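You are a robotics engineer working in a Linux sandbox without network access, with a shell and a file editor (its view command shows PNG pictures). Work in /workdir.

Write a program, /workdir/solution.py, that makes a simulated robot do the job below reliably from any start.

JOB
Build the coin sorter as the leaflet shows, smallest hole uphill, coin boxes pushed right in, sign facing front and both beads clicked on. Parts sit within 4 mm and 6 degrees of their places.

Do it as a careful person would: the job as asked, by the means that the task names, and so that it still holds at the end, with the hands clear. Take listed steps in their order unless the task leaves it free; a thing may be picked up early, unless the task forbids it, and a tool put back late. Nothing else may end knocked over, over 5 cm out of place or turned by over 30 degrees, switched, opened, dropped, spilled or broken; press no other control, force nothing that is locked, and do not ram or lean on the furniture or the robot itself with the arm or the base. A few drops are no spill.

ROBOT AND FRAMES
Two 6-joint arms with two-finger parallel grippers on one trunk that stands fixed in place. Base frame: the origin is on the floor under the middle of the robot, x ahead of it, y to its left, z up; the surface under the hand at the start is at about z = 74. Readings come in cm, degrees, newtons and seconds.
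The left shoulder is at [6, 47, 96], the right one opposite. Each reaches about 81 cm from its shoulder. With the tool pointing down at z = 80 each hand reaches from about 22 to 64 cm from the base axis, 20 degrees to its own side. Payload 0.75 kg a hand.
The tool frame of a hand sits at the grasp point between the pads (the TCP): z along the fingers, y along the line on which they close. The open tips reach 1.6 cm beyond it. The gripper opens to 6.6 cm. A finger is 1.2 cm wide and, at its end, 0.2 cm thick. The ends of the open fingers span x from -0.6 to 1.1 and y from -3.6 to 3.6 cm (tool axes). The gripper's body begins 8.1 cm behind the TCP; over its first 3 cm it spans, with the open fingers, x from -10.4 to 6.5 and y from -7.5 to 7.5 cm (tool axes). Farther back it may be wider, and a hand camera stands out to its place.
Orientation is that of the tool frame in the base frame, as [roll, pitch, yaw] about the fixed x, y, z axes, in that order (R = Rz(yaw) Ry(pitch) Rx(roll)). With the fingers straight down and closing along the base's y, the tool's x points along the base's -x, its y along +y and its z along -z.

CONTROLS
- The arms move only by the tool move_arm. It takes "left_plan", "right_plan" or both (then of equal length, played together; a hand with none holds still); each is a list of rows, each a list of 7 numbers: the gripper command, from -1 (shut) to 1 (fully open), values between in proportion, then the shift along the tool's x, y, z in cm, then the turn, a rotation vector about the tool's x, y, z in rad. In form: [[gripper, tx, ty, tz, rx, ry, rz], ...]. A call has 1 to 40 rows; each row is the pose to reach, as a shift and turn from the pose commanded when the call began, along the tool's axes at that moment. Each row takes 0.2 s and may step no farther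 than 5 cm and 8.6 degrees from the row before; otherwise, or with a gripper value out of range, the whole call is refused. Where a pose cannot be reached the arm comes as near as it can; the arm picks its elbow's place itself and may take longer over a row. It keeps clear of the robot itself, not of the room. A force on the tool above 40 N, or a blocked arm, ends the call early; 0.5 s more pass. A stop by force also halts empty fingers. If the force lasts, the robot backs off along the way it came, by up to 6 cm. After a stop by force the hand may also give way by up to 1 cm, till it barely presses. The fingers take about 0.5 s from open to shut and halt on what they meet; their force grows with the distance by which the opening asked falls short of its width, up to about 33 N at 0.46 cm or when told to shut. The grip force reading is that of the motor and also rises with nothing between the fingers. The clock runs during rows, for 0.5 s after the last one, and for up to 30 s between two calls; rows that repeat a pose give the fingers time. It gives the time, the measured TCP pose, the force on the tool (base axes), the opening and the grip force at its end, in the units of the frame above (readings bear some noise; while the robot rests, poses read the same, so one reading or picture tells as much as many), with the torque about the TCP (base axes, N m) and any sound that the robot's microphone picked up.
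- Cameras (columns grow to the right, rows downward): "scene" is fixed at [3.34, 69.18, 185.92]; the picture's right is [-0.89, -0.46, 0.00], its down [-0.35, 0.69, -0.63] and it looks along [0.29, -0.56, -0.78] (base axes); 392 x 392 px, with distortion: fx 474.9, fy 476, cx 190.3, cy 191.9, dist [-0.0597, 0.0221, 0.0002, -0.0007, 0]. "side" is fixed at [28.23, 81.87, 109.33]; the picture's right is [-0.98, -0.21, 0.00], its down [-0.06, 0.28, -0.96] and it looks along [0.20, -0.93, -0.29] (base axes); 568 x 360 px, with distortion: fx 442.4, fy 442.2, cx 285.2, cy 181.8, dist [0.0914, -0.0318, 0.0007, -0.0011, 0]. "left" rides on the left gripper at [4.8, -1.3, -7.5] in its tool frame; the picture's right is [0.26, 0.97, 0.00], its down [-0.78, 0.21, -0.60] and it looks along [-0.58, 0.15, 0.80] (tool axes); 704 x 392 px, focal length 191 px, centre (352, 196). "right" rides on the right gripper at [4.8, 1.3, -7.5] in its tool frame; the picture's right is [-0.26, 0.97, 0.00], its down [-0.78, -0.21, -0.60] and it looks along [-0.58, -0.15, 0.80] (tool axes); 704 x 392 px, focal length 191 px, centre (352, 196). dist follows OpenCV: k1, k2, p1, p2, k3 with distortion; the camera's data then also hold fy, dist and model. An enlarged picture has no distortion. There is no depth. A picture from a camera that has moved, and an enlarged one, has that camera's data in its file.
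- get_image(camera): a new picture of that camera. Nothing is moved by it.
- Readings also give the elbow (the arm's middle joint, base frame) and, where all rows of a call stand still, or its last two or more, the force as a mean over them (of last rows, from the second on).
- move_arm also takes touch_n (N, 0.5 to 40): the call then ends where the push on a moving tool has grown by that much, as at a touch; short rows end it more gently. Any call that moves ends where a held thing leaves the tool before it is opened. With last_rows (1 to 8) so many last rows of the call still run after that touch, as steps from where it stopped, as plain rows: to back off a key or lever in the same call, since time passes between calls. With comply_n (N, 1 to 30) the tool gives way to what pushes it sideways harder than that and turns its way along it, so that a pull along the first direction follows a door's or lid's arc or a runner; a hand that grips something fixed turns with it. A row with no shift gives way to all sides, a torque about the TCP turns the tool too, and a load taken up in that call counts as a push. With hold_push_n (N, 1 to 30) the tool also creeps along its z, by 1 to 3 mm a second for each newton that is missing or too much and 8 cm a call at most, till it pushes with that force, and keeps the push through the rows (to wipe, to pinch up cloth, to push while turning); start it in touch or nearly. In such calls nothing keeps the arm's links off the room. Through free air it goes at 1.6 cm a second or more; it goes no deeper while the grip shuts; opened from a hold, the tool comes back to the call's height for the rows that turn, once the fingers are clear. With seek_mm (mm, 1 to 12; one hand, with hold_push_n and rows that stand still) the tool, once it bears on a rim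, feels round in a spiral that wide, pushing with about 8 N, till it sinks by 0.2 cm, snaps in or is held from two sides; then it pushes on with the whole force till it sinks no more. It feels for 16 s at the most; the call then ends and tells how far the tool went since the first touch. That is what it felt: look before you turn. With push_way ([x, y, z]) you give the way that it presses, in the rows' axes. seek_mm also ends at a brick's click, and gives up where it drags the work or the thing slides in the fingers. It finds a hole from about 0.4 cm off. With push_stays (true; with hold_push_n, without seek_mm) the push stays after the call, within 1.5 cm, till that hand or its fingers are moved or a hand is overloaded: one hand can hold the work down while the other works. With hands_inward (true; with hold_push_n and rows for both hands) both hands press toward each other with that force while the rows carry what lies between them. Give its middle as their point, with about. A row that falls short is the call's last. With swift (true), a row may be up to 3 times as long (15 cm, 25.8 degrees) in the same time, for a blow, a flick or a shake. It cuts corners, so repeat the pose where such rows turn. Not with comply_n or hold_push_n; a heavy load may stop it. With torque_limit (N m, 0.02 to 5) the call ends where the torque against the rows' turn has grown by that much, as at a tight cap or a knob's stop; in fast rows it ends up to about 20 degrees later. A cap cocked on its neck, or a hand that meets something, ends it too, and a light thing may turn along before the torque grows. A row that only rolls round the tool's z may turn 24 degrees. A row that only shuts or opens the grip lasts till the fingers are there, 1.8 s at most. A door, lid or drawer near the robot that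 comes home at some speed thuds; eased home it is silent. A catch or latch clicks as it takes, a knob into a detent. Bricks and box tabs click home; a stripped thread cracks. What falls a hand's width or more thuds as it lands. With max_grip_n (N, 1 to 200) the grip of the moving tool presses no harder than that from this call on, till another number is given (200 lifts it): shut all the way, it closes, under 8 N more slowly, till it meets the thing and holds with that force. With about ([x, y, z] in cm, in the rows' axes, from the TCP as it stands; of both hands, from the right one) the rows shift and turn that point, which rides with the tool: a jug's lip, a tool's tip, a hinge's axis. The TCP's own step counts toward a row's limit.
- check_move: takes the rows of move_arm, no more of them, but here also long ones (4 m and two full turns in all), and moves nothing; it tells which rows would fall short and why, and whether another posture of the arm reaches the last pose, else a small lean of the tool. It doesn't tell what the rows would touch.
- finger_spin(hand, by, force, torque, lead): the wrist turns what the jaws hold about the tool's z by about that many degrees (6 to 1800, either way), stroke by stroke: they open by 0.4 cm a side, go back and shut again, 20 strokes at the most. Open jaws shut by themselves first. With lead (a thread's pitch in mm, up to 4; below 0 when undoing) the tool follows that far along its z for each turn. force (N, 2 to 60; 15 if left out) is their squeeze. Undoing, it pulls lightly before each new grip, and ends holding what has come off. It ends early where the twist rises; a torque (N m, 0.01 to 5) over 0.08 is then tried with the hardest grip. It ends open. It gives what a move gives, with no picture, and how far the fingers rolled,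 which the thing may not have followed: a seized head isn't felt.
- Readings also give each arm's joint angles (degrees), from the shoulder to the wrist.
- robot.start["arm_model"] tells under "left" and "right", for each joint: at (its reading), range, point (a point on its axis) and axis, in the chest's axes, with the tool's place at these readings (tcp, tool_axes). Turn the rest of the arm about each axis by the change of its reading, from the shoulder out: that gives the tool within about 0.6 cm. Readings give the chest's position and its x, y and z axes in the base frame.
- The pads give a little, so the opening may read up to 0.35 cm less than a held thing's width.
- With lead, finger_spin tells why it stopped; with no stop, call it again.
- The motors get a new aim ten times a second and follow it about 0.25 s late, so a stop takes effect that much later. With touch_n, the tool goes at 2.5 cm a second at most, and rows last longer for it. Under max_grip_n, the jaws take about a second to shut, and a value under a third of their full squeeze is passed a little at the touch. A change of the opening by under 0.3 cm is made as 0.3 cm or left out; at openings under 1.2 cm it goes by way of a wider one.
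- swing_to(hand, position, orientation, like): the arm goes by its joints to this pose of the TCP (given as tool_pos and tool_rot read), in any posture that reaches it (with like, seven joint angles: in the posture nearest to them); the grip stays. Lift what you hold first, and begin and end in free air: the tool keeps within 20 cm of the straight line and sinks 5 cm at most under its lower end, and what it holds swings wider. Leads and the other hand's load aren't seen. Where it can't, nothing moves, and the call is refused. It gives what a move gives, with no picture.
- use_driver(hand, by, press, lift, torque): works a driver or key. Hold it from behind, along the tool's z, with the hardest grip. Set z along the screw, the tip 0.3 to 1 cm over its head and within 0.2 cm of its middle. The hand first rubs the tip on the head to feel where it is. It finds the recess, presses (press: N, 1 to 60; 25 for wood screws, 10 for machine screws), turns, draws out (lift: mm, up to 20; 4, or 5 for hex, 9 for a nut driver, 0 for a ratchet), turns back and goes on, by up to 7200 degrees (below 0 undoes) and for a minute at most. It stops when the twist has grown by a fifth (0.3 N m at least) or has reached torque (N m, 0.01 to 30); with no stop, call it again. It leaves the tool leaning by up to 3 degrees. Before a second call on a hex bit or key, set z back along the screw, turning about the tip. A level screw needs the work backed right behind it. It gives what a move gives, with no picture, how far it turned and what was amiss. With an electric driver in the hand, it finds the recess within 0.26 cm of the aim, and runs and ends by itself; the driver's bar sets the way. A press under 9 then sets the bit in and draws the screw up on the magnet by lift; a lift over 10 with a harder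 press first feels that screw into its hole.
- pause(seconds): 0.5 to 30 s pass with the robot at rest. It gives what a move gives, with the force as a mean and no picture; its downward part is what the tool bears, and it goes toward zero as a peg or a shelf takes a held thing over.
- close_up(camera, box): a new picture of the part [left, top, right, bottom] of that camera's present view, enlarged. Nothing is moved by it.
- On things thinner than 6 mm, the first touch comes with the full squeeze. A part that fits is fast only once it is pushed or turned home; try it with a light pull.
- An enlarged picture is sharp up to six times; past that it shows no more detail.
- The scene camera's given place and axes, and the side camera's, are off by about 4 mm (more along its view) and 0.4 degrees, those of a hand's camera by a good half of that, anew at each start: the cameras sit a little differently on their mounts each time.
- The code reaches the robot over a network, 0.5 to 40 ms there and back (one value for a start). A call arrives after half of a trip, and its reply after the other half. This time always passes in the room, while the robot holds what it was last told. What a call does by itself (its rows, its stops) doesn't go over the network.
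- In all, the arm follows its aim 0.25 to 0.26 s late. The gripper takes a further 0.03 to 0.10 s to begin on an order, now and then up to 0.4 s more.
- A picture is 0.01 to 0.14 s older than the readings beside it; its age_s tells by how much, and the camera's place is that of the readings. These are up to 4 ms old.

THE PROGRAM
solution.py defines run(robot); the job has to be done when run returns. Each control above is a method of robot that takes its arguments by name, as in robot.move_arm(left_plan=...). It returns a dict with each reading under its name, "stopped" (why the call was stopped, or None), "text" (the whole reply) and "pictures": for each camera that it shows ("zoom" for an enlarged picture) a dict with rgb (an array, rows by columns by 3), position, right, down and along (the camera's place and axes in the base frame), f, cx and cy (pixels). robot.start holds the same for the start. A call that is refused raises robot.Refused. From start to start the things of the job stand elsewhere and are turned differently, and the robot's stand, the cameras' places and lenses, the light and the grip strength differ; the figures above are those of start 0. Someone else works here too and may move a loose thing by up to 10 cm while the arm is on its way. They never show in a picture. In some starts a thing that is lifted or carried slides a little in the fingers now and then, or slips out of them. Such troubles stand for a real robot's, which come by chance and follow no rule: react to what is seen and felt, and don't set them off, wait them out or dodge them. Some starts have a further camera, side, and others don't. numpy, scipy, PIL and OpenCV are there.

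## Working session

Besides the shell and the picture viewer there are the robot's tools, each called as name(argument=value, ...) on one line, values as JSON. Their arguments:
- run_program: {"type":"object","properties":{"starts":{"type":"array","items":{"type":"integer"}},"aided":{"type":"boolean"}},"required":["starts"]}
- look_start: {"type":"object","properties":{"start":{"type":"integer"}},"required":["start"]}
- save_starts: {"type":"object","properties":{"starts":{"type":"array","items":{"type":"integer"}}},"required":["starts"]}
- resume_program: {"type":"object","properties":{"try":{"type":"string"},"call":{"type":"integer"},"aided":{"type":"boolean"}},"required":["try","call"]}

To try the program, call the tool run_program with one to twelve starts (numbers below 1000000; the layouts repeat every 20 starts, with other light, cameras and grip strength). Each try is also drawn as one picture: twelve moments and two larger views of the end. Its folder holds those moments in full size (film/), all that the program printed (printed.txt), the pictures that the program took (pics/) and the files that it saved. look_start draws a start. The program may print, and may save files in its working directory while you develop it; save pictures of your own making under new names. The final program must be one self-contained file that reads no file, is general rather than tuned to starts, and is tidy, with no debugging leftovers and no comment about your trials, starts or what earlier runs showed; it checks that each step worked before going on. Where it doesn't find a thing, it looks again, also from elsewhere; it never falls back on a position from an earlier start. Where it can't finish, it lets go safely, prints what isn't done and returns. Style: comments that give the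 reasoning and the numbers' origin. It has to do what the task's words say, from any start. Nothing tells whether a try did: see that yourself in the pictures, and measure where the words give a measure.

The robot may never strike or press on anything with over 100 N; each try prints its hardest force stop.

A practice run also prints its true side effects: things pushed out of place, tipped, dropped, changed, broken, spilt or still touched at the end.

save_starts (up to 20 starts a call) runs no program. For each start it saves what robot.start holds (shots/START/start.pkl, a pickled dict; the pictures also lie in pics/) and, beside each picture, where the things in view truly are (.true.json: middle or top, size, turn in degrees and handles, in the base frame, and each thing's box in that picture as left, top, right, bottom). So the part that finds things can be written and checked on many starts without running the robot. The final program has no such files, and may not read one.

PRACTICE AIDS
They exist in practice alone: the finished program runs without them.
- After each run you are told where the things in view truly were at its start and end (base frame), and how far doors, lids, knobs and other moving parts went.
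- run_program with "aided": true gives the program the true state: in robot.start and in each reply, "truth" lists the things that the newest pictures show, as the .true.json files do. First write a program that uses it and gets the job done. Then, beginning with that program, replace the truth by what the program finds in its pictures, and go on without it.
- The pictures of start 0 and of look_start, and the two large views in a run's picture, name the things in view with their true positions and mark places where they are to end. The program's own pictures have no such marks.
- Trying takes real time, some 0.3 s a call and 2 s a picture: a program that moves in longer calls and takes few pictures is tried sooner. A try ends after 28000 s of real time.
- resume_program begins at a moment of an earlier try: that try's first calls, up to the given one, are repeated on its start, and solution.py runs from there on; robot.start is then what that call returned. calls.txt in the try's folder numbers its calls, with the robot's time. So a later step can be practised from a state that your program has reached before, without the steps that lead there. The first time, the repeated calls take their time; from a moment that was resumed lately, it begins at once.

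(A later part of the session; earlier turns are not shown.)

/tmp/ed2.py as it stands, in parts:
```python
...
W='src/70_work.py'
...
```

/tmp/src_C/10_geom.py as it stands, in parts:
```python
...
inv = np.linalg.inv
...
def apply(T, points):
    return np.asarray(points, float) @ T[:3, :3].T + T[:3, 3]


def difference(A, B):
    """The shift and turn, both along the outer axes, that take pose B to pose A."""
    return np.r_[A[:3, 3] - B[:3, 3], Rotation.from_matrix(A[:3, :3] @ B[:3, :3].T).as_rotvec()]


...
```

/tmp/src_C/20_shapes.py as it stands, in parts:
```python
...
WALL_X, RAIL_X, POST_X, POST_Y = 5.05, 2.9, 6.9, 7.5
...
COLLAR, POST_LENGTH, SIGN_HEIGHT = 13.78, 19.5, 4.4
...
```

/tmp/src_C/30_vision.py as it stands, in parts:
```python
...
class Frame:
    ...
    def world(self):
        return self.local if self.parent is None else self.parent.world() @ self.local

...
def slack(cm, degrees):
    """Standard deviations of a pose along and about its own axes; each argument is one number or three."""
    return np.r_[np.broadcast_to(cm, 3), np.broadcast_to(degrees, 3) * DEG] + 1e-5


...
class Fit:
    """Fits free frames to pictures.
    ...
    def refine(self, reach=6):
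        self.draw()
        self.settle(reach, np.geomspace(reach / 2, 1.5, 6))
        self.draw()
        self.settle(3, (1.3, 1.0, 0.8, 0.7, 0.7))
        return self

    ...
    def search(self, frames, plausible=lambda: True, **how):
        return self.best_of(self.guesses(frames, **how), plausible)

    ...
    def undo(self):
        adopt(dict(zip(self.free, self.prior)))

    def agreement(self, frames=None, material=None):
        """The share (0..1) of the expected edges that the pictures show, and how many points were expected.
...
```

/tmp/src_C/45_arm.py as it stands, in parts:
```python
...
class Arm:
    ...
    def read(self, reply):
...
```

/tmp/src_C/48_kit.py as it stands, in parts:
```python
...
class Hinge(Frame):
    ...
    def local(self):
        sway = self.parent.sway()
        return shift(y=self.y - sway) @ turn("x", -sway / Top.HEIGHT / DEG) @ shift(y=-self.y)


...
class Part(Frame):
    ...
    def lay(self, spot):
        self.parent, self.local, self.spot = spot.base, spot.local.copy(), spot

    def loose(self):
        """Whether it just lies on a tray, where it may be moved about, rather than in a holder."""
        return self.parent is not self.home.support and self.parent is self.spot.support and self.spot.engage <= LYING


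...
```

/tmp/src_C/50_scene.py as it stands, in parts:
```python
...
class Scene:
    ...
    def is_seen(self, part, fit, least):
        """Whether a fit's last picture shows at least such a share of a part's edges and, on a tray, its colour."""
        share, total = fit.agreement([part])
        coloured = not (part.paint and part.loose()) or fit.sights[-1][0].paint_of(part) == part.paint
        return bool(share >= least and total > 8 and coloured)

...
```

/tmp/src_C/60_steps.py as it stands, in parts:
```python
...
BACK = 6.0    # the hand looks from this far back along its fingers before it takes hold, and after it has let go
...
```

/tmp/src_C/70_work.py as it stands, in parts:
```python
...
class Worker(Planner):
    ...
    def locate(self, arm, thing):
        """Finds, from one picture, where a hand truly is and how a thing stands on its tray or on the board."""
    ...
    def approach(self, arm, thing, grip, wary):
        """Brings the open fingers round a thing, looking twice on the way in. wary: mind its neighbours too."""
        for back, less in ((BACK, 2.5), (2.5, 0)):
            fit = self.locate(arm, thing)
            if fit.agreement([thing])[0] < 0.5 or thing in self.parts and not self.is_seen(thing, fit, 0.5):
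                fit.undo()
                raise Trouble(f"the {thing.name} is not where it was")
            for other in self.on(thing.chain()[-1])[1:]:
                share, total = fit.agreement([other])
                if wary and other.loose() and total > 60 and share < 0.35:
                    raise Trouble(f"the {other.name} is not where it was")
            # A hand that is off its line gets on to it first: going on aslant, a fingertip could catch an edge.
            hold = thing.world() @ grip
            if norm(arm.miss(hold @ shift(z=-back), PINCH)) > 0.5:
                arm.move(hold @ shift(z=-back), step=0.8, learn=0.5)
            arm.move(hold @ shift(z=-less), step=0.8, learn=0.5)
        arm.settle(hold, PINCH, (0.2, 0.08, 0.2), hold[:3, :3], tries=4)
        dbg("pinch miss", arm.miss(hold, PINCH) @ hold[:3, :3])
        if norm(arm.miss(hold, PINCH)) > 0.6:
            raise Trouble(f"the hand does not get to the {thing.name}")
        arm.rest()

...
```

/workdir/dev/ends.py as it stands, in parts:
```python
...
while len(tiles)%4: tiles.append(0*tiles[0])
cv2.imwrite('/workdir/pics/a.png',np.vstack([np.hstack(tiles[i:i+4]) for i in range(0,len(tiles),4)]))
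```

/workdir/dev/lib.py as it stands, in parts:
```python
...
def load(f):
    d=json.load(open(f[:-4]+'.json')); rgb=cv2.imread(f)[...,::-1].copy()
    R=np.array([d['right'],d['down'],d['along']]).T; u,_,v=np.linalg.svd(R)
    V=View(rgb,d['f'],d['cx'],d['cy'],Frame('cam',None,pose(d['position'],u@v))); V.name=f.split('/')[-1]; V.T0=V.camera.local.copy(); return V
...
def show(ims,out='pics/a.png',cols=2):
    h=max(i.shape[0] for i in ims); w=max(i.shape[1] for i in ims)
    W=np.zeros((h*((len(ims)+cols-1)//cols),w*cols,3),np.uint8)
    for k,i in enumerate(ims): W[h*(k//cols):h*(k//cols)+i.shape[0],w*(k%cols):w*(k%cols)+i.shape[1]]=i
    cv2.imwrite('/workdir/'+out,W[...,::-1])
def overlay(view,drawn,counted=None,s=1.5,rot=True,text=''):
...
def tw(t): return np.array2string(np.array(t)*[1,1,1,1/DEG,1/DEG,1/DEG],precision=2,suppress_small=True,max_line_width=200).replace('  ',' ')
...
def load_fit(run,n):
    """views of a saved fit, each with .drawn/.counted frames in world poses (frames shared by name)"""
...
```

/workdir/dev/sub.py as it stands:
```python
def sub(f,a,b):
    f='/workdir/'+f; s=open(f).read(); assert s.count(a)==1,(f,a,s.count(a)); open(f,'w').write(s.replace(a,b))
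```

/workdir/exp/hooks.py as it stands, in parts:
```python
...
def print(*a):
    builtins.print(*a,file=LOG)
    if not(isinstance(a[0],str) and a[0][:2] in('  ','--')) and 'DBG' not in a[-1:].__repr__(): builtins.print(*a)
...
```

```bash
cd /workdir && grep -A24 "^== sign" runs/050_start1/log.txt | head -34 | cut -c1-210; echo; echo ---29; grep -A60 "^== left bead" runs/050_start29/log.txt | grep -v "bearing\|search" | tail -n +14 | head -50 | cut -c1-200; grep -n "sign\|bead" src/48_kit*
```

```text
== sign right lean 45 [ 0.  -5.5  2.8] to [ 6.9   0.   13.78]
  #452 bearing doubtful 0.42/504 right h[ 0.09 -0.08 -0.07 -0.03 0.16 -0.07] right t[-0. 0. 0. 0. -0. -0.]
  #453 bearing 0.48/497 right h[ 0.03 -0.04 -0.  -0.28 -0.83 0.3 ] right t[-0.18 0.11 0.  -0.  -0.  -0.14]
  #454 locate sign 0.52/484 right h[-0.  -0.  0.  -0.01 0.02 0.01] sign[ 0.04 -0.  0.  0.02 -0.22 0.88] sign 0.16/111
Mishap: the sign is not where it was.
  #455 find right tray 0.58/233 right t[-2.72 -1.71 0.  0.  -0.  0.38] right h[-0.38 0.06 -0.61 1.64 0.61 -0.47]
  #456 find right tray 0.59/225 right t[-2.6  1.3 -0.  0.  -0.  0.82] right h[-0.27 -0.12 -0.33 2.85 0.1 -0.73]
  #457 find right tray 0.62/186 right t[-1.88 -4.5 -0.  0.  0.  -0.37] right h[-0.36 0.25 -0.55 0.2 -1.  -0.22]
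  #458 find right tray 0.63/210 right t[ 0.78 -2.13 0.  0.  -0.  0.54] right h[-0.16 0.11 -0.64 2.45 1.19 -0.7 ]
  #459 find right tray 0.59/217 right t[1.3 2.07 0.  0.  0.  0.34] right h[-0.09 -0.14 -0.58 1.83 -0.15 -0.48]
  #460 find right tray 0.62/225 right t[ 1.08 -3.45 -0.  -0.  0.  -0.42] right h[ 0.04 0.22 0.01 -1.14 -0.3  0.21]
  #461 find right tray 0.52/204 right t[-4.08 -0.5  0.  -0.  -0.  -0.06] right h[-0.43 -0.  -0.5 -0.45 0.06 0.15]
  #462 find right tray 0.49/218 right t[-3.46 4.06 -0.  -0.  -0.  -0.38] right h[-0.35 -0.27 -0.47 -1.74 -0.86 0.67]
  #463 find right tray 0.50/197 right t[-3.1 -3.41 0.  -0.  -0.  -0.45] right h[-0.37 0.2 -0.4 -1.84 -1.01 0.42]
  #464 stock sign 0.69/576 right h[ 0.11 -0.18 0.43 -0.26 -0.24 -0.62] sign[-0.08 -0.25 0.03 -0.85 0.92 0.62] sign 0.90/340
== sign right lean 45 [ 0.  -5.5  2.8] to [ 6.9   0.   13.78]
  #465 bearing doubtful 0.33/491 right h[ 0.82 -0.13 -0.45 -0.34 1.4  0.38] right t[-0.01 0.09 0.  0.  -0.  0.08]
  #466 bearing 0.42/511 right h[ 0.17 0.3 -0.14 -0.61 -0.01 -0.12] right t[ 2.86 2.18 0.  -0.  -0.  -0.28]
  #467 locate sign 0.44/498 right h[-0.01 0.  -0.01 -0.03 0.08 -0.02] sign[ 0.01 0.03 0.01 -0.66 -0.56 0.88] sign 0.20/140
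Mishap: the sign is not where it was.
  #468 find right tray 0.58/234 right t[-2.85 -2.01 0.  -0.  -0.  0.34] right h[-0.1  0.02 -0.15 -0.09 0.06 0.04]
  #469 find right tray 0.60/239 right t[-2.98 1.93 -0.  -0.  -0.  0.33] right h[-0.09 -0.04 -0.13 -0.09 0.12 0.05]
  #470 find right tray 0.62/221 right t[-2.68 -5.7 -0.  -0.  -0.  0.19] right h[-0.11 0.08 -0.15 -0.48 -0.14 0.15]
  #471 find right tray 0.63/237 right t[ 1.  -1.9  0.  -0.  -0.  0.32] right h[-0.05 0.03 -0.18 -0.16 0.24 0.07]
  #472 find right tray 0.64/228 right t[ 0.99 2.09 -0.  -0.  -0.  0.27] right h[-0.03 -0.03 -0.17 -0.19 0.05 0.09]
  #473 find right tray 0.61/233 right t[ 1.06 -5.74 0.  -0.  -0.  0.3 ] right h[-0.05 0.09 -0.16 -0.3  0.24 0.1 ]
  #474 find right tray 0.36/228 right t[ 4.3 -2.05 0.  0.  0.  -0.41] right h[ 0.14 0.04 0.22 -0.05 0.43 -0.05]
  #475 find right tray 0.53/193 right t[-4.32 2.74 0.  -0.  -0.  0.1 ] right h[-0.1 -0.05 -0.12 -1.43 -0.43 0.5 ]
  #476 find right tray 0.55/216 right t[-4.03 -5.06 -0.  -0.  0.  0.06] right h[-0.1  0.07 -0.08 -1.54 -0.67 0.48]
  #477 stock sign 0.70/581 right h[ 0.23 -0.28 0.43 -0.34 -0.59 -0.77] sign[ 0.03 -0.26 0.  -0.72 0.83 0.78] sign 0.88/343
== sign right lean 45 [ 0.  -5.5  2.8] to [ 6.9   0.   13.78]
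  #478 bearing doubtful 0.33/492 right h[ 0.58 -0.23 -0.22 -0.26 0.31 0.26] right t[-0.1  0.26 0.  -0.  -0.  0.14]
  #479 bearing 0.43/499 right h[ 0.09 0.06 0.03 0.08 -0.17 -0.19] right t[ 2.88 1.91 0.  -0.  0.  -0.17]
  #480 locate sign 0.45/477 right h[ 0.01 0.01 0.01 0.06 0.01 -0.03] sign[ 0.08 0.01 0.  -0.95 0.12 1.04] sign 0.18/146

---29
   mark left bead 0.96 27
   mark left bead 0.95 24
   mark left bead 0.95 24
  #625 find left bead 0 0.95/28 left be[-0.95 3.16 0.  0.02 -0.  -0.49] left bead 0.95/28
   mark left bead 0.95 28
   mark left bead 0.95 28
== left bead right lean 45 [0.  0.  1.1] to [ 6.9  7.5 18.7]
  #627 locate left bead 0.74/190 right h[-0.01 0.01 0.05 -0.01 -0.06 0.05] left be[ 0.  0.03 0.01 0.24 -0.15 0.01] left bead 0.98/54
  #629 locate left bead 0.81/117 right h[ 0.01 -0.01 0.01 -0.07 -0.11 -0.04] left be[-0.  -0.01 -0.  0.03 -0.21 -0.02] left bead 0.99/57
pinch miss [-0.05 -0.07 -0.05]
opening 1.67
stations [array([-15.35,  16.52,  19.31]), array([-33.38,   1.78,  13.39])]
  #633 work left bead 0.87/1690 right h[ 0.01 -0.11 -0.01 -0.65 0.27 0.19] pads[-0.02 -0.04 0.05 0.  -1.42 -0.11] left bead 0.95/193
  #636 work left bead 0.80/1562 right h[ 0.08 -0.13 -0.09 -0.17 0.51 0.24] pads[-0.03 -0.04 0.04 -0.01 0.01 0.05] left bead 0.79/218
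settled [0.02 0.03 0.04]
 in 0.3 [ 0.01 -0.02  0.5 ]
  #639 work left bead 0.81/1566 right h[ 0.01 -0.04 -0.02 0.15 0.01 -0.01] pads[ 0.01 -0.03 -0.02 0.09 0.18 -0.1 ] left bead 0.75/217
settled [ 0.   -0.02  0.14]
 in 0.3 [0.09 0.07 0.5 ]
  #642 work left bead 0.82/1572 right h[ 0.11 -0.03 -0.06 -0.19 -0.32 0.65] pads[ 0.  -0.03 -0.01 0.07 -0.04 -0.07] left bead 0.77/226
settled [-0.02  0.05  0.1 ]
 in 0.3 [0.26 0.17 0.45]
  #645 work left bead 0.81/1487 right h[-0.09 0.07 0.11 0.17 -0.31 -0.06] pads[ 0.01 -0.04 -0.02 0.01 0.56 -0.11] left bead 0.75/214
settled [-0.03  0.02 -0.07]
 in 0.3 [-0.03  0.08  0.46]
  #648 work left bead 0.81/1598 right h[-0.01 -0.01 -0.01 0.05 0.07 -0.05] pads[-0.01 -0.03 0.01 0.05 -0.17 -0.05] left bead 0.75/222
settled [-0.05 -0.06 -0.11]
 in 0.3 [0.12 0.2  0.43]
  #651 work left bead 0.81/1476 right h[-0.02 0.04 0.04 0.1 -0.11 0.01] pads[ 0.  -0.03 -0.  0.15 0.25 -0.26] left bead 0.77/223
settled [ 0.05 -0.04 -0.08]
 in 0.3 [-0.03  0.07  0.45]
  #654 work left bead 0.81/1586 right h[ 0.05 -0.03 -0.05 0.01 -0.16 0.01] pads[-0.  -0.03 0.01 -0.01 -0.16 -0.03] left bead 0.74/226
settled [-0.06 -0.05  0.15]
 in 0.3 [0.42 0.17 0.42]
  #657 work left bead 0.81/1476 right h[-0.03 -0.  0.04 -0.13 0.02 -0.05] pads[ 0.  -0.03 -0.  0.05 0.14 -0.15] left bead 0.75/213
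settled [0.   0.03 0.05]
 in 0.3 [-0.05  0.02  0.46]
  #660 work left bead 0.81/1594 right h[ 0.08 -0.01 -0.09 0.06 0.19 0.05] pads[ 0.01 -0.03 0.01 0.  -0.28 -0.05] left bead 0.77/222
settled [ 0.02  0.01 -0.13]
 in 0.3 [ 0.32 -0.    0.45]
  #663 work left bead 0.81/1483 right h[-0.05 0.05 0.02 0.08 0.19 -0.01] pads[ 0.01 -0.04 -0.01 0.05 0.16 -0.18] left bead 0.76/220
settled [0.03 0.03 0.1 ]
154:    # A post can lean by a degree in its socket, which is 3 mm at its top; the sign and the beads sway with it.
162:    how = Handling("sign", 1.6, [(0, y, 2.8) for y in (0, -2, -4.5, -5.5)], range(10, 65, 5), 90, (0,),
164:    parts.append(Part("sign", sign_shape(), how, Spot(right, shift(5, 0, FLOOR), LYING),
167:    how = Handling("bead", 1.8, [(0, 0, 1.1)], range(50, 10, -5), 0, ROUND, (0, 0, 0), (0.06, 0.06, 0.15),
169:    for name, side, y in (("right bead", -1, -9), ("left bead", 1, -3)):
171:        parts.append(Part(name, bead_shape(), how, Spot(left, shift(-11.8, y, FLOOR), LYING), home, "red"))
```

```bash
cd /workdir && python3 - <<'E'
import sys
sys.path.insert(0,'dev')
from sub import sub
sub('src/70_work.py','''        for back, less in ((BACK, 2.5), (2.5, 0)):
            fit = self.locate(arm, thing)
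            if fit.agreement([thing])[0] < 0.5 or thing in self.parts and not self.is_seen(thing, fit, 0.5):
                fit.undo()
''','''        for back, less in ((BACK, 2.5), (2.5, 0)):
            last_seen = thing.world()
            fit = self.locate(arm, thing)
            if fit.agreement([thing])[0] < 0.5 or thing in self.parts and not self.is_seen(thing, fit, 0.5):
                fit.undo()
                if thing in self.parts and thing.loose():
                    # From afar, a nearly empty tray is placed by what lies on it. If this near view has put the
                    # tray elsewhere, it is the part that has moved on it, so the part is not taken along.
                    thing.lay(replace(thing.spot, local=inv(thing.parent.world()) @ last_seen))
''')
import cv2,glob,numpy as np
fs=sorted(glob.glob('runs/050_start29/o642_*.jpg'))
ims=[cv2.imread(f) for f in fs]; ims=[cv2.resize(i,(500,int(i.shape[0]*500/i.shape[1]))) for i in ims]
h=max(i.shape[0] for i in ims); W=np.zeros((h*2,2000,3),np.uint8)
for k,i in enumerate(ims[:8]): W[h*(k//4):h*(k//4)+i.shape[0],500*(k%4):500*(k%4)+500]=i
cv2.imwrite('pics/a.png',W)
E
sed -n 150,175p src/48_kit*; grep -n "left post" -A14 runs/050_start29/log.txt | grep "==\|left at\|seen\|check" | cut -c1-170 | head; grep -A14 "^== sign" runs/050_start29/log.txt | grep -c . ; grep "left at\|^==" runs/050_start29/log.txt | tail -22 | cut -c1-120; grep "^settled" runs/050_start29/log.txt | tail -60 | head -8
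```

```text
        home = Spot(board, shift(WALL_X - CARD / 2 - 4.5, rib_y(bay + 0.5), 0), 9.35, (0.999, 0, -0.048), (0, 0, 1.2))
        packed = Spot(left, shift(-0.4, y, FLOOR), LYING)
        parts.append(Part(colour + " box", box_shape(), how, packed, home, colour, spare))

    # A post can lean by a degree in its socket, which is 3 mm at its top; the sign and the beads sway with it.
    swaying = (0.15, 0.15, 0.03), 0.7
    how = Handling("post", 0.8, [(0, 0, 15.5), (0, 0, 17)], range(45, 85, 5), 0, ROUND, (0, 0, 0), (0.06, 0.06, 0.2),
                   details=((0, 0, 0),), play=((0.02, 0.02, 0.015), 0.7))
    for name, side in (("left post", 1), ("right post", -1)):
        parts.append(Part(name, post_shape(), how, Spot(right, shift(20.5, -5 * side, FLOOR), 3.4),
                          Spot(board, shift(POST_X, side * POST_Y, 0), 3.4)))

    how = Handling("sign", 1.6, [(0, y, 2.8) for y in (0, -2, -4.5, -5.5)], range(10, 65, 5), 90, (0,),
                   (0, 0, 0), (0.05, 0.05, 0.15), push=2.0, details=((0, -POST_Y, 0), (0, POST_Y, 0)), play=swaying)
    parts.append(Part("sign", sign_shape(), how, Spot(right, shift(5, 0, FLOOR), LYING),
                      Spot(board, shift(POST_X, 0, COLLAR), POST_LENGTH - COLLAR, ledge=PEG)))

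    how = Handling("bead", 1.8, [(0, 0, 1.1)], range(50, 10, -5), 0, ROUND, (0, 0, 0), (0.06, 0.06, 0.15),
                   details=((0, 0, 0),), play=swaying)
    for name, side, y in (("right bead", -1, -9), ("left bead", 1, -3)):
        home = Spot(board, shift(POST_X, side * POST_Y, POST_LENGTH - PEG), PEG)
        parts.append(Part(name, bead_shape(), how, Spot(left, shift(-11.8, y, FLOOR), LYING), home, "red"))
    return parts
750:== left post right lean 45 [ 0.   0.  15.5] to [6.9 7.5 0. ]
796-seen [-0.01 -0.03 0.09 -0.78 -0.02 -0.23]
800:  #485 check left post 0.87/3421 right h[-0.02 0.03 0.06 0.01 -0.12 -0.2 ] left po[-0.03 -0.03 0.04 -0.25 -0.  -0.06] left post 0.89/377
801-left at [-0.03 -0.02 0.04 -0.12 -0.22 -0.06] 0.8931814938072806
802--- checkpoint 1330 clock 2318 cpu 332
803-== right post right lean 45 [ 0.   0.  15.5] to [ 6.9 -7.5  0. ]
59
left at [0.22 0.07 0.05 0.19 0.03 0.12] 0.809000525190627
== yellow box right lean 35 [-5.5  0.   1.7] to [0.25 2.6  0.  ]
left at [ 0.05 0.05 0.03 -0.34 -0.31 -0.01] 0.7209550578310289
== red box left lean 30 [-5.5  0.   1.7] to [ -0.4 -10.2   0.4]
left at [-0.  -0.1  0.02 0.08 -0.07 0.56] 0.7976401261766554
== red box right lean 35 [-5.5  0.   1.7] to [0.25 7.8  0.  ]
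left at [ 0.05 0.09 0.03 -0.46 -0.31 -0.52] 0.7385147347597234
== left post right lean 45 [ 0.   0.  15.5] to [6.9 7.5 0. ]
left at [-0.03 -0.02 0.04 -0.12 -0.22 -0.06] 0.8931814938072806
== right post right lean 45 [ 0.   0.  15.5] to [ 6.9 -7.5  0. ]
left at [ 0.03 0.  0.01 -0.2  0.03 0.07] 0.9252993390873664
== sign right lean 35 [ 0.  -4.5  2.8] to [ 6.9   0.   13.78]
== sign right lean 35 [ 0.  -4.5  2.8] to [ 6.9   0.   13.78]
== sign right lean 35 [ 0.  -4.5  2.8] to [ 6.9   0.   13.78]
== sign right lean 45 [ 0.  -2.   2.8] to [ 6.9   0.   13.78]
left at [ 0.04 0.06 0.06 -0.03 0.47 -0.21] 0.8790914239299281
== right bead right lean 50 [0.  0.  1.1] to [ 6.9 -7.5 18.7]
== right bead right lean 50 [0.  0.  1.1] to [ 6.9 -7.5 18.7]
== right bead right lean 50 [0.  0.  1.1] to [ 6.9 -7.5 18.7]
left at [-0.01 0.04 -0.02 -0.14 0.19 -0.03] 0.9561341763909611
== left bead right lean 45 [0.  0.  1.1] to [ 6.9  7.5 18.7]
== left bead right lean 45 [0.  0.  1.1] to [ 6.9  7.5 18.7]
settled 0.03536704737977244 -0.005242121828387239 -0.13264370465673594
settled [-0.03 -0.05 -0.08]
settled [0.25 0.26 0.27]
settled [ 0.01 -0.05 -0.18]
settled [-0.04  0.05 -0.13]
settled [-0.   -0.05 -0.17]
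settled [ 0.05 -0.01 -0.06]
settled [ 0.01 -0.03  0.1 ] [ 0.04 -0.03  0.07] [0.01 0.   0.  ] [ 0.07 -0.03  0.  ]
```

View /workdir/pics/a.png

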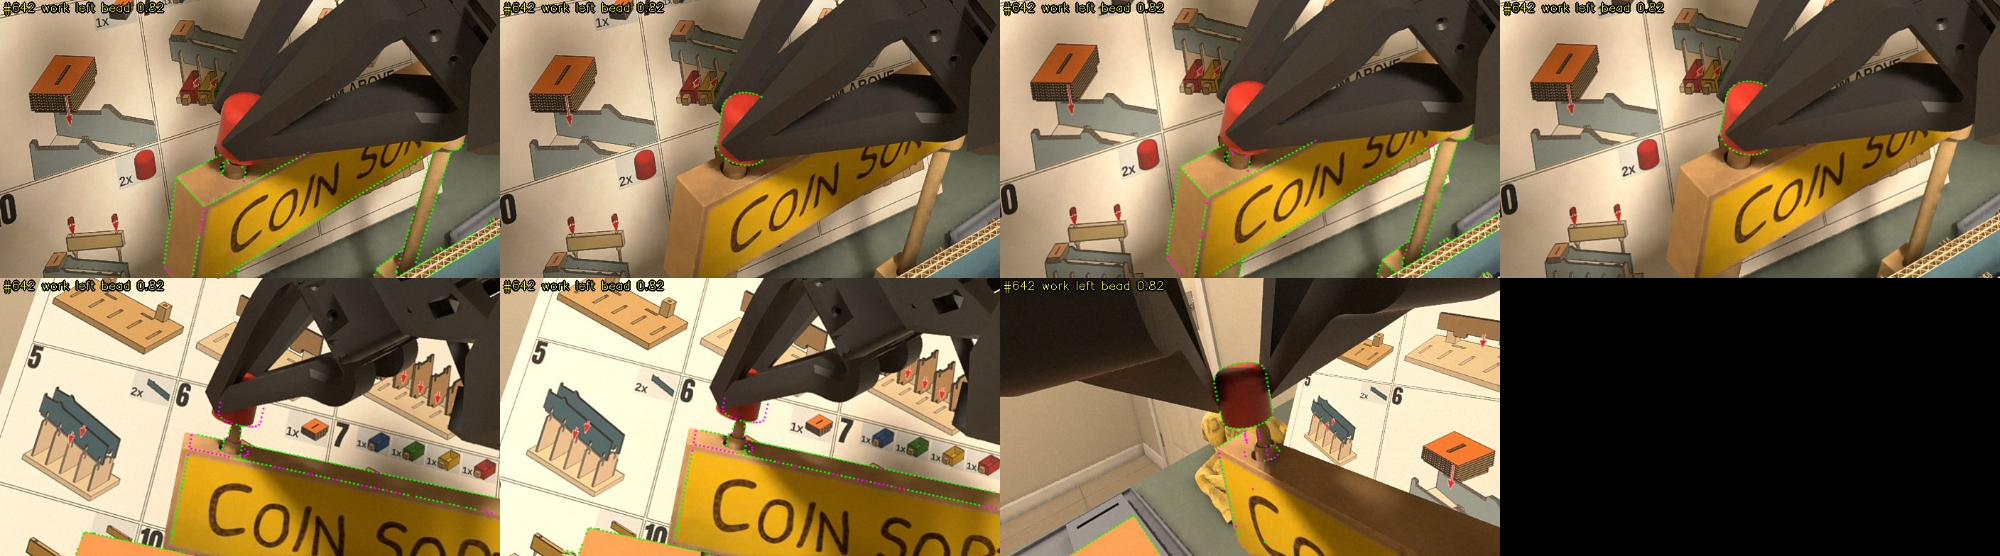

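```bash
cd /workdir && cat > /tmp/t.py <<'E'
exec(open('/workdir/dev/lib.py').read())
what,views,F=load_fit('050_start29',642)
bead,post,sign=F['left bead'],F['left post'],F['sign']
def rel(): return (bead.world()[:3,3]-apply(post.world(),(0,0,POST_LENGTH)))
print('before',rel(), 'post tip',apply(inv(F['board'].world())@post.world(),(0,0,POST_LENGTH)))
for k,v in enumerate(views):
    f=Fit([(v,v.drawn,v.counted)],{v.camera:slack(0.001,0.001)}); f.refine(1)
    print(k,[ (c.name,np.round(f.agreement([c]),2)) for c in v.counted if f.agreement([c])[1]>8])
use=[0,2,4,6]
for k in (4,6):
    v=views[k]; c=[x for x in (sign,post,bead,F['right post']) if k==4 or x is not bead]
    if k==4:
        T=v.camera.local.copy(); f=Fit([(v,v.drawn,c)],{v.camera:slack(0.4,0.6)}).search([v.camera]); print(k,f.agreement(),tw(difference(v.camera.local,T)))
f=Fit([(views[k],views[k].drawn,[sign,post,bead]) for k in use],{**{views[k].camera:slack(.3,.5) for k in use},post:slack(.02,.7),sign:slack(.15,.7),bead:slack(.15,2)})
f.search([post],keep=2); f.refine(8); f.refine(8)
print('after',rel(),f.agreement([post]),f.agreement([bead]),f.agreement([sign]),'post tip',apply(inv(F['board'].world())@post.world(),(0,0,POST_LENGTH)))
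show([overlay(views[k],views[k].drawn,[sign,post,bead],s=1.2,rot=False) for k in (0,2,4,6)])
E
timeout 100 python3 /tmp/t.py
```

```text
before [-0.066 -0.05   0.288] post tip [ 6.822  7.654 19.503]
0 [('board', array([ 0.98, 15.  ])), ('back rail', array([ 0.89, 61.  ])), ('left post', array([ 0.6, 15.2])), ('right post', array([ 0.96, 85.  ])), ('sign', array([  0.83, 173.6 ]))]
1 [('left bead', array([ 0.94, 50.  ]))]
2 [('board', array([ 0.98, 19.8 ])), ('rib 4', array([0.78, 8.4 ])), ('back rail', array([ 0.89, 70.  ])), ('left post', array([ 0.73, 17.2 ])), ('right post', array([ 0.96, 89.6 ])), ('sign', array([  0.79, 183.6 ]))]
3 [('left bead', array([ 0.96, 50.  ]))]
4 [('slot block', array([ 0.97, 42.  ])), ('left post', array([ 0.71, 17.8 ])), ('sign', array([  0.78, 180.8 ])), ('left bead', array([ 0.2, 27. ]))]
5 [('slot block', array([ 0.96, 51.  ])), ('left post', array([ 0.66, 17.8 ])), ('sign', array([  0.79, 181.8 ])), ('left bead', array([ 0.23, 27.  ]))]
6 [('slot block', array([ 0.99, 41.  ])), ('left post', array([ 0.08, 15.6 ])), ('sign', array([ 0.61, 57.  ])), ('left bead', array([ 0.91, 72.  ]))]
4 (np.float64(0.7632068378501484), np.float64(231.8)) [ 0.29 -0.04 0.12 -0.1  0.32 -0.42]
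after [-0.034 -0.139  0.218] (np.float64(0.3803456070282748), np.float64(63.2)) (np.float64(0.8981128370677107), np.float64(203.0)) (np.float64(0.8119603625307742), np.float64(597.8000000000001)) post tip [ 6.791  7.76  19.505]
```

View /workdir/pics/a.png

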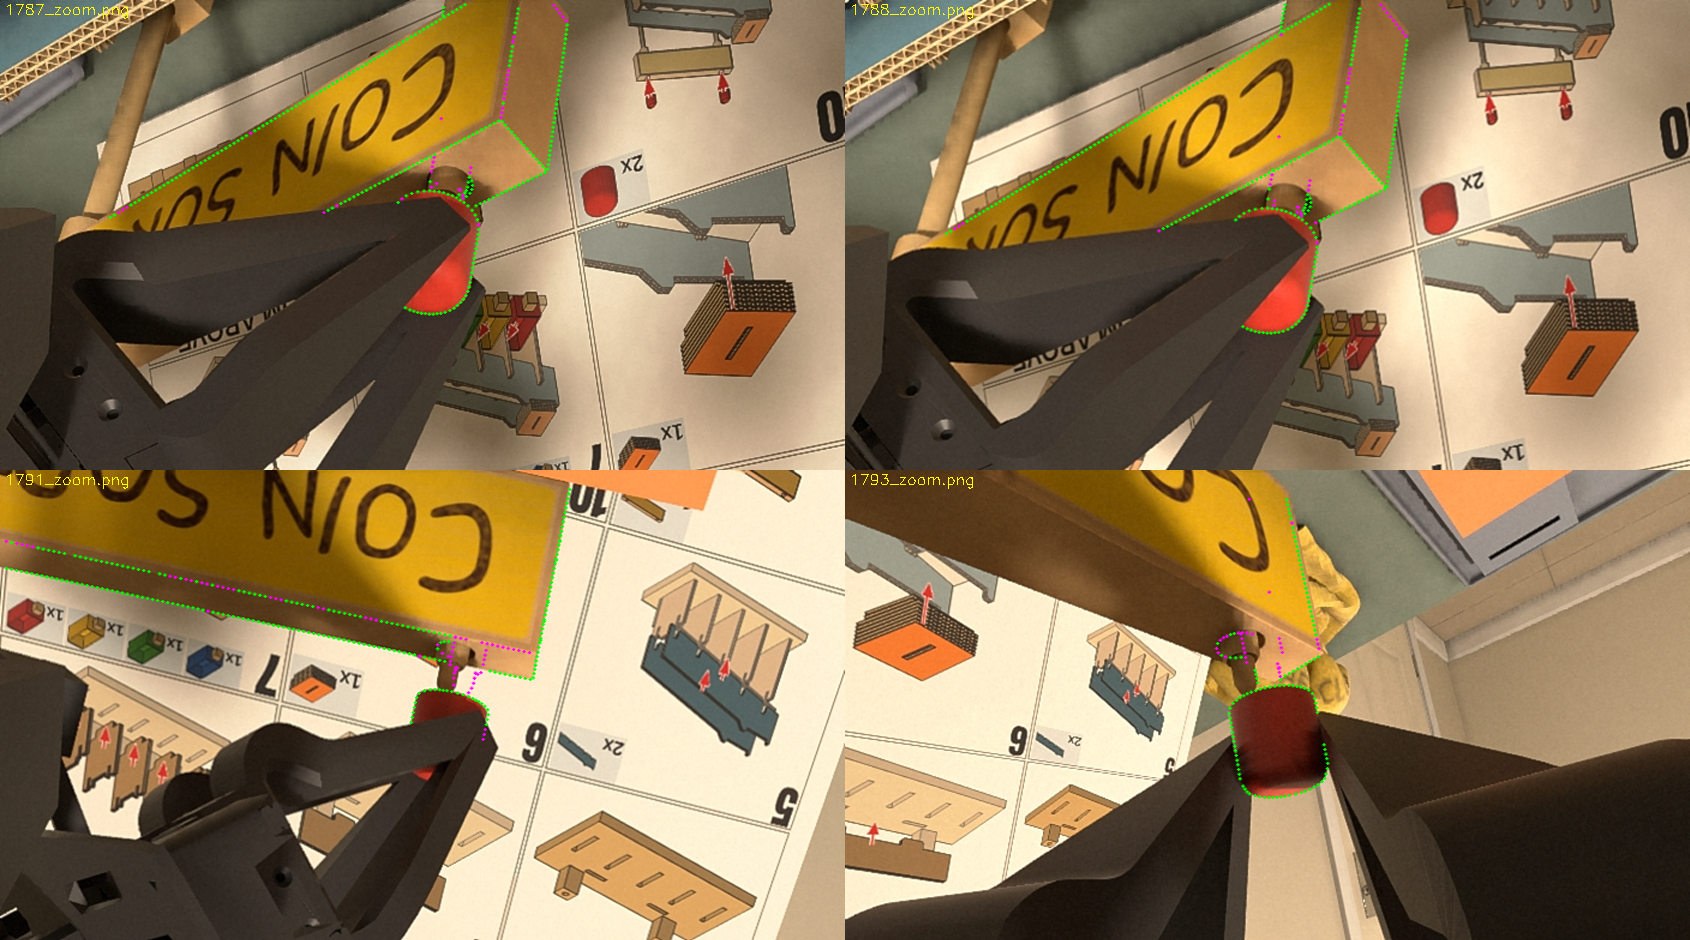

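```bash
cd /workdir && cat > /tmp/t.py <<'E'
exec(open('/workdir/dev/lib.py').read())
import re
for d in sorted(glob.glob('/workdir/runs/04*')+glob.glob('/workdir/runs/050*')):
    try: L=open(d+'/log.txt').read()
    except Exception: continue
    for side,s in (('right',-1),('left',1)):
        out=[]
        for n in re.findall(r'#(\d+) work %s bead'%side,L)[:9]:
            try: rec=pickle.load(open(d+'/fit%03d.pkl'%int(n),'rb'))
            except Exception: continue
            D=dict(rec['views'][0][2]); B=inv(D['board'])
            tip=apply(B@D[side+' post'],(0,0,POST_LENGTH)); hole=apply(B@D['sign'],(0,s*POST_Y,POST_LENGTH-COLLAR))
            out.append('%.2f,%.2f'%tuple((tip-hole)[:2]))
        if out: print(d[-12:],side[0],' '.join(out))
E
timeout 100 python3 /tmp/t.py | cut -c1-150 | tail -70
```

```text
/042_start14 r 0.06,-0.07 0.07,-0.11 0.07,-0.09 0.09,-0.04
/042_start14 l 0.08,-0.07 0.09,-0.06 0.09,-0.07 0.07,-0.10 0.07,-0.06 0.06,-0.05 0.05,-0.04
/042_start16 r 0.06,-0.10 0.30,-0.06 0.23,-0.10 0.04,-0.00 0.06,-0.02 0.06,0.02 0.05,0.05
/042_start16 l -0.16,0.04 0.08,-0.01 -0.02,-0.03 0.01,-0.04 -0.29,0.03 -0.27,0.06 -0.16,0.00 -0.43,0.15 -0.43,0.15
/042_start18 r 0.07,-0.05 0.08,-0.05 0.06,-0.01
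/042_start18 l 0.03,-0.00 -0.01,-0.00 0.01,0.04
/043_start19 r 0.26,-0.20 0.32,-0.30 0.42,0.17 0.02,-0.07 0.04,-0.09 0.01,-0.11
/043_start19 l 0.09,-0.12 0.07,-0.11 0.09,-0.13 -0.01,0.12
/046_start11 r 0.05,0.06 0.05,0.07 0.07,0.07
/046_start11 l -0.00,0.05 -0.00,0.05 -0.02,0.02
/046_start14 r 0.05,0.01 0.05,0.01 0.05,0.01 0.04,-0.01
/046_start14 l -0.00,-0.02 0.00,-0.03 -0.00,-0.03 -0.00,-0.08 0.03,-0.04 0.02,-0.03 0.02,-0.00
/046_start16 r 0.24,-0.24 0.35,-0.20 0.39,-0.21 0.32,-0.23 0.03,-0.08 0.03,-0.09 0.00,-0.07
/046_start16 l 0.03,-0.07 0.01,-0.08 0.03,-0.08
/046_start19 r 0.08,-0.03 0.09,-0.03 0.08,-0.04
/046_start19 l -0.01,-0.09 0.02,-0.10 0.01,-0.10 0.00,-0.11
/047_start20 r -0.09,-0.07 -0.08,-0.08 -0.06,-0.13
/047_start20 l -0.10,-0.05 -0.09,-0.06 -0.10,-0.06 -0.09,-0.03
/047_start21 r 0.21,-0.16 0.35,-0.20 0.41,0.25 0.04,-0.11 0.05,-0.10 0.05,-0.16
/047_start21 l 0.26,0.24 0.24,0.21 0.25,0.22 0.24,0.22 0.24,0.22 0.01,-0.04 -0.05,-0.04
/047_start22 r 0.03,-0.04 0.04,-0.03 0.04,0.01
/047_start22 l 0.05,-0.06 0.05,-0.07 0.06,-0.06 0.04,-0.01 0.03,-0.01
/047_start23 r 0.31,-0.14 0.41,-0.16 0.50,0.15 0.08,0.06 0.08,0.06 -0.01,-0.01
/047_start23 l 0.08,0.05 0.07,0.04 0.07,-0.02
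/047_start24 r 0.00,-0.09 0.01,-0.09 -0.28,0.14
/047_start24 l -0.03,-0.05 -0.05,-0.09 -0.03,-0.10
/047_start25 r -0.04,-0.02 -0.04,-0.02 -0.04,-0.02 -0.02,-0.01
/047_start25 l -0.03,-0.08 -0.03,-0.08 -0.09,0.02
/047_start26 r 0.04,-0.07 0.05,-0.07 0.05,-0.03
/047_start26 l 0.01,-0.07 0.03,-0.09 -0.03,-0.10 0.04,-0.10 0.03,-0.09 0.03,-0.09 0.03,-0.11
/047_start27 r 0.09,-0.10 0.09,-0.10 0.08,-0.05
/047_start27 l 0.00,-0.11 0.01,-0.12 -0.00,-0.11 -0.05,-0.16
/047_start28 r 0.02,-0.06 0.03,-0.05 0.03,-0.01
/047_start28 l -0.01,0.00 -0.01,0.00 -0.01,0.02
/047_start29 r -0.02,-0.09 -0.02,-0.09 -0.02,-0.06
/047_start29 l 0.04,-0.08 0.04,-0.10 -0.01,-0.05
/047_start30 r 0.08,-0.12 0.08,-0.11 0.09,-0.07
/047_start30 l 0.06,-0.06 0.06,-0.07 0.04,-0.04
/047_start32 r -0.05,-0.04 -0.05,-0.03 -0.07,-0.04
/047_start32 l -0.08,-0.04 -0.08,-0.05 -0.08,-0.01
/050_start12 r -0.01,-0.11 -0.01,-0.11 -0.01,-0.07
/050_start12 l -0.06,-0.06 -0.06,-0.06 -0.10,-0.02
/050_start29 r 0.06,-0.11 0.07,-0.11 0.07,-0.04
/050_start29 l 0.04,-0.09 -0.24,0.23 -0.27,0.26 -0.27,0.25 -0.24,0.24 -0.27,0.25 -0.28,0.25 -0.32,0.27 -0.31,0.27
s/050_start3 r 0.32,-0.17 0.42,-0.21 0.89,0.17 0.08,-0.07 0.09,-0.06 0.06,0.00
s/050_start3 l 0.09,-0.05 0.08,-0.05 0.09,-0.06
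s/050_start8 r 0.05,-0.01 0.06,-0.00 0.07,0.02
s/050_start8 l -0.01,0.02 -0.02,0.01 0.01,-0.01
```

```bash
cd /workdir && cat > /tmp/t.py <<'E'
exec(open('/workdir/dev/lib.py').read())
import re
for r,side,s in (('042_start16','right',-1),('042_start16','left',1),('043_start19','right',-1),('046_start16','right',-1),('047_start21','right',-1),('047_start21','left',1),('047_start23','right',-1),('047_start24','right',-1),('050_start3','right',-1),('050_start29','left',1)):
    d='/workdir/runs/'+r; L=open(d+'/log.txt').read(); out=[]
    for n in re.findall(r'#(\d+) work %s bead'%side,L)[:8]:
        rec=pickle.load(open(d+'/fit%03d.pkl'%int(n),'rb'))
        D=dict(rec['views'][0][2]); B=inv(D['board']); o=np.array([POST_X,s*POST_Y,0])
        tip=apply(B@D[side+' post'],(0,0,POST_LENGTH))-o; hole=apply(B@D['sign'],(0,s*POST_Y,POST_LENGTH-COLLAR))-o
        out.append('v%d P%.2f,%.2f S%.2f,%.2f'%(len(rec['views']),*tip[:2],*hole[:2]))
    print(r,side[0],' | '.join(out))
E
timeout 100 python3 /tmp/t.py; grep -n "def sign_shape" -A16 src/20_shapes*; grep -n "def post_shape" -A8 src/20_shapes*
```

```text
042_start16 r v5 P-0.10,-0.04 S-0.16,0.06 | v5 P-0.00,-0.00 S-0.30,0.06 | v5 P-0.00,-0.00 S-0.23,0.10 | v5 P-0.03,-0.01 S-0.07,-0.01 | v5 P0.01,-0.03 S-0.05,-0.01 | v5 P0.07,0.01 S0.02,-0.01 | v5 P0.12,0.07 S0.07,0.02
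042_start16 l v5 P-0.05,-0.05 S0.10,-0.09 | v5 P0.21,-0.13 S0.13,-0.12 | v5 P0.22,-0.12 S0.23,-0.10 | v5 P0.30,-0.18 S0.30,-0.14 | v5 P0.01,-0.08 S0.30,-0.11 | v5 P-0.03,-0.02 S0.24,-0.08 | v5 P0.24,-0.06 S0.40,-0.06 | v5 P0.11,0.14 S0.54,-0.01
043_start19 r v5 P-0.00,0.00 S-0.26,0.20 | v5 P-0.00,-0.00 S-0.32,0.30 | v5 P0.00,-0.00 S-0.42,-0.17 | v5 P-0.03,-0.09 S-0.05,-0.02 | v5 P-0.04,-0.08 S-0.08,0.01 | v5 P-0.05,0.00 S-0.06,0.11
046_start16 r v7 P-0.00,0.00 S-0.24,0.24 | v7 P-0.00,0.00 S-0.35,0.20 | v7 P-0.00,0.00 S-0.39,0.21 | v7 P0.00,0.00 S-0.32,0.23 | v7 P-0.03,0.01 S-0.06,0.09 | v7 P0.01,0.05 S-0.02,0.14 | v7 P-0.05,0.13 S-0.05,0.20
047_start21 r v7 P-0.00,0.00 S-0.21,0.16 | v7 P-0.00,0.00 S-0.35,0.20 | v7 P-0.00,-0.00 S-0.41,-0.25 | v7 P-0.31,-0.33 S-0.35,-0.23 | v7 P-0.21,-0.29 S-0.26,-0.19 | v7 P-0.20,-0.40 S-0.25,-0.23
047_start21 l v7 P0.17,-0.06 S-0.10,-0.31 | v7 P0.17,-0.11 S-0.07,-0.32 | v7 P0.13,-0.06 S-0.12,-0.28 | v7 P0.14,-0.06 S-0.10,-0.27 | v7 P0.16,-0.02 S-0.09,-0.25 | v7 P-0.06,-0.23 S-0.08,-0.18 | v7 P-0.18,-0.27 S-0.13,-0.22
047_start23 r v7 P0.00,-0.00 S-0.31,0.14 | v7 P-0.00,0.00 S-0.41,0.16 | v7 P-0.00,0.00 S-0.50,-0.15 | v7 P-0.13,0.08 S-0.21,0.02 | v7 P-0.11,0.12 S-0.19,0.06 | v7 P-0.33,0.13 S-0.32,0.14
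047_start24 r v7 P0.11,0.09 S0.11,0.18 | v7 P0.16,0.15 S0.15,0.24 | v7 P-0.14,0.39 S0.14,0.25
050_start3 r v7 P0.00,0.00 S-0.32,0.17 | v7 P-0.00,0.00 S-0.42,0.21 | v7 P-0.00,0.00 S-0.89,-0.17 | v7 P-0.13,-0.05 S-0.22,0.02 | v7 P-0.07,0.04 S-0.17,0.11 | v7 P-0.17,0.18 S-0.23,0.17
050_start29 l v7 P0.11,0.02 S0.08,0.11 | v7 P-0.10,0.29 S0.15,0.06 | v7 P-0.11,0.29 S0.16,0.03 | v7 P-0.08,0.15 S0.19,-0.10 | v7 P-0.10,0.13 S0.14,-0.11 | v7 P-0.18,0.14 S0.10,-0.11 | v7 P-0.14,0.15 S0.14,-0.11 | v7 P-0.17,0.17 S0.14,-0.10
101:def sign_shape():
102-    holes = [circle(0, y, 0.49, 12) for y in (-POST_Y, POST_Y)]
103-    shape = Shape().block((-0.8, 0.8), (-9.5, 9.5), (0, SIGN_HEIGHT), "wood", holes=holes)
104-    for x, face in ((-0.8, "front"), (0.8, "back")):   # where the lettering is, and where it would be on the back
105-        shape.block(around(x, 0.02), (-8, 8), (1.2, SIGN_HEIGHT - 1), face, seen=False)
106-    return shape.done()
107-
108-
109-def bead_shape():
110-    return Shape().turned([(0.9, 0), (0.9, 1.5), (0.8, 1.71), (0.6, BEAD_HEIGHT)], "paint").done()
111-
112-
113-def tray_shape(x, holders):
114-    inside = (x[0] + 0.4, x[1] - 0.4), (-13.6, 13.6)
115-    shape = Shape().block(x, (-14, 14), (0, 0.7), "tray", holes=[rectangle(*inside)], inner="tray")
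116-    shape.bounds.clear()   # the rim's box would fill the tray, and the rim is too low to be in the way
117-    shape.block(*inside, (0, FLOOR), "tray", seen=False)
95:def post_shape():
96-    profile = [(0.26, 0), (0.4, 0.3), (0.4, COLLAR - 1), (0.8, COLLAR - 1), (0.8, COLLAR), (0.4, COLLAR),
97-               (0.4, POST_LENGTH - PEG), (0.25, POST_LENGTH - PEG + 0.01), (0.25, 19.1), (0.1, POST_LENGTH)]
98-    return Shape().turned(profile, "wood", 16).done()
99-
100-
101-def sign_shape():
102-    holes = [circle(0, y, 0.49, 12) for y in (-POST_Y, POST_Y)]
103-    shape = Shape().block((-0.8, 0.8), (-9.5, 9.5), (0, SIGN_HEIGHT), "wood", holes=holes)
```

```bash
cd /workdir && for r in 050_start3 047_start23; do echo "-- $r"; awk '/^== right bead/{f=1} /^== left bead/{f=0} f' runs/$r/log.txt | grep -v "bearing\|search\|mark\|find\|stock" | cut -c1-160 | tail -28; done
```

```text
-- 050_start3
stations [array([ -5.83, -25.71,  14.88]), array([-41.63,  -2.36,  15.77])]
  #569 work right bead 0.88/2879 left ha[-0.01 0.  0.05 0.31 -0.3  0.29] pads[ 0.01 0.06 -0.05 0.01 0.03 -0.08] right bead 0.76/114
  #572 work right bead 0.89/2876 left ha[ 0.05 0.03 -0.07 -0.01 -0.09 0.08] pads[ 0.03 0.04 -0.02 -0.14 0.46 0.06] right bead 0.83/129
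settled [ 0.05 -0.03  0.15]
 in 0.0 [-0.01 -0.05 -0.03]
  #576 work right bead 0.85/2812 left ha[-0.01 0.02 0.01 -0.12 -0.1 -0.08] pads[-0.01 0.03 -0.01 0.41 -0.21 -0.46] right bead 0.78/124
seen [-0.08 0.03 -0.03 1.81 4.73 0.09]
  #582 check right bead 0.87/3319 left ha[ 0.02 -0.19 0.03 -0.68 -0.43 0. ] right b[ 0.07 -0.05 -0.04 -0.88 0.65 -0.25] right bead 0.90/201
left at [ 0.07 -0.04 -0.04 -0.87 0.66 -0.25] 0.8978323161551042
-- checkpoint 1454 clock 2612 cpu 501
== right bead right lean 50 [0.  0.  1.1] to [ 6.9 -7.5 18.7]
  #584 locate right bead 0.86/736 right h[ 0.  -0.  -0.01 -0.01 -0.03 0.02] right b[ 0.03 -0.01 0.  -0.15 0.21 0.07] right bead 0.92/54
  #586 locate right bead 0.83/665 right h[-0.  0.  0.01 0.03 0.03 -0.01] right b[ 0.01 -0.  -0.01 0.09 0.19 0.01] right bead 0.94/61
pinch miss [-0.1  -0.02 -0.15]
opening 1.67
stations [array([-17.83,  19.29,  14.79]), array([-4.22, 33.81, 12.96])]
  #590 work right bead 0.89/1416 right h[-0.12 -0.1  0.05 -0.33 0.17 -0.22] pads[-0.03 -0.01 0.19 0.03 0.43 -0.12] right bead 0.94/203
  #593 work right bead 0.89/1435 right h[ 0.1  0.04 -0.14 0.27 0.08 0.15] pads[-0.02 -0.04 0.01 -0.14 0.15 0.03] right bead 0.93/247
settled [ 0.    0.04 -0.04]
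 in 0.3 [-0.06  0.   -0.08]
 in 0.0 [-0.05  0.05  0.08]
   TEXT 1497 ['heard: snap']
  #597 work right bead 0.90/1251 right h[-0.05 0.06 0.13 -0.01 -0.22 -0.25] pads[ 0.04 -0.03 -0.09 0.07 1.07 -0.25] right bead 0.94/261
seen [-0.16 0.18 0.  -0.8  0.39 0.43]
  #601 check right bead 0.88/1533 right h[-0.03 -0.13 0.02 -0.29 0.22 0.19] right b[-0.  -0.11 -0.  -0.04 0.11 -0.33] right bead 0.93/331
left at [ 0.02 -0.01 -0.  -0.12 0.02 -0.33] 0.9259066718733349
-- checkpoint 1515 clock 2719 cpu 519
SETUP wrong belief left bead
-- 047_start23
left at [ 0.06 -0.01 -0.04 -0.67 0.67 0. ] 0.8888280408178119
-- checkpoint 1248 clock 2202 cpu 390
== right bead right lean 50 [0.  0.  1.1] to [ 6.9 -7.5 18.7]
  #450 locate right bead 0.85/729 right h[ 0.01 -0.  -0.  -0.02 -0.03 -0.01] right b[ 0.02 -0.  -0.  -0.07 0.23 0.03] right bead 0.93/53
  #452 locate right bead 0.85/638 right h[-0.  0.  0.  0.03 0.03 0. ] right b[ 0.01 -0.  -0.01 0.07 0.17 0. ] right bead 0.95/59
pinch miss [ 0.07 -0.07 -0.02]
opening 1.67
stations [array([-17.12,  18.97,  14.99]), array([-3.83, 33.18, 13.28])]
  #456 work right bead 0.89/1401 right h[ 0.08 -0.42 0.14 -1.18 -0.51 -0.35] pads[ 0.01 -0.04 -0.01 0.12 0.19 -0.25] right bead 0.96/213
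  #459 work right bead 0.90/1425 right h[ 0.06 0.07 -0.04 0.08 -0.08 0.14] pads[ 0.04 -0.02 -0.06 0.03 0.1 -0.21] right bead 0.95/241
settled [0.   0.02 0.09]
 in 0.3 [-0.02  0.04 -0.1 ]
 in 0.0 [-0.    0.09  0.15]
  #463 work right bead 0.90/1243 right h[-0.03 0.13 0.03 0.26 0.1  0.1 ] pads[ 0.03 -0.03 -0.06 0.19 0.22 -0.35] right bead 0.94/262
seen [-0.25 0.25 0.13 0.24 0.18 0.05]
  #467 check right bead 0.81/1512 right h[ 0.13 -0.1 -0.07 -0.17 -0.35 -0.09] right b[ 0.01 -0.19 0.05 -0.1  0.25 0.1 ] right bead 0.55/338
  #468 elsewhere right bead 0.91/336 right b[-0.01 -0.01 0.03 -0.1 -0.21 -1.38] right bead 0.91/336
left at [ 0.  0.21 0.09 -0.14 -0.16 -1.28] 0.9065727335672611
click_on right [  21.33   27.05  102.23  116.09   42.75 -136.57]
stations [array([-17.12,  18.97,  14.99]), array([-3.83, 33.18, 13.28])]
  #471 check right bead 0.90/689 right h[-0.01 0.  0.01 0.31 -0.04 -0.08] right b[ 0.02 -0.  0.  0.36 -0.14 0.11] right bead 0.98/236
  #474 check right bead 0.91/768 right h[-0.  0.  0.  -0.13 -0.04 -0.08] right b[ 0.01 -0.  0.  -0.03 0.05 0.01] right bead 0.98/230
press 3 [ 0.09 0.02 -0.05 0.23 -0.07 -0.38] force [2.2, 1.9, 9.8] 0.0
press 5 [ 0.02 0.05 -0.07 0.55 0.5 -0.33] force [-4.2, -1.0, 11.4] 0.0
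press 7 [ 0.11 0.05 -0.08 0.62 0.4 -0.43] force [-2.6, -2.3, 15.7] 0.0
   TEXT 1329 ['heard: snap']
press 9 [ 0.18 0.12 -0.16 0.76 0.74 -0.35] force [-5.3, -2.5, 14.0] 0.0
-- checkpoint 1330 clock 2345 cpu 414
```

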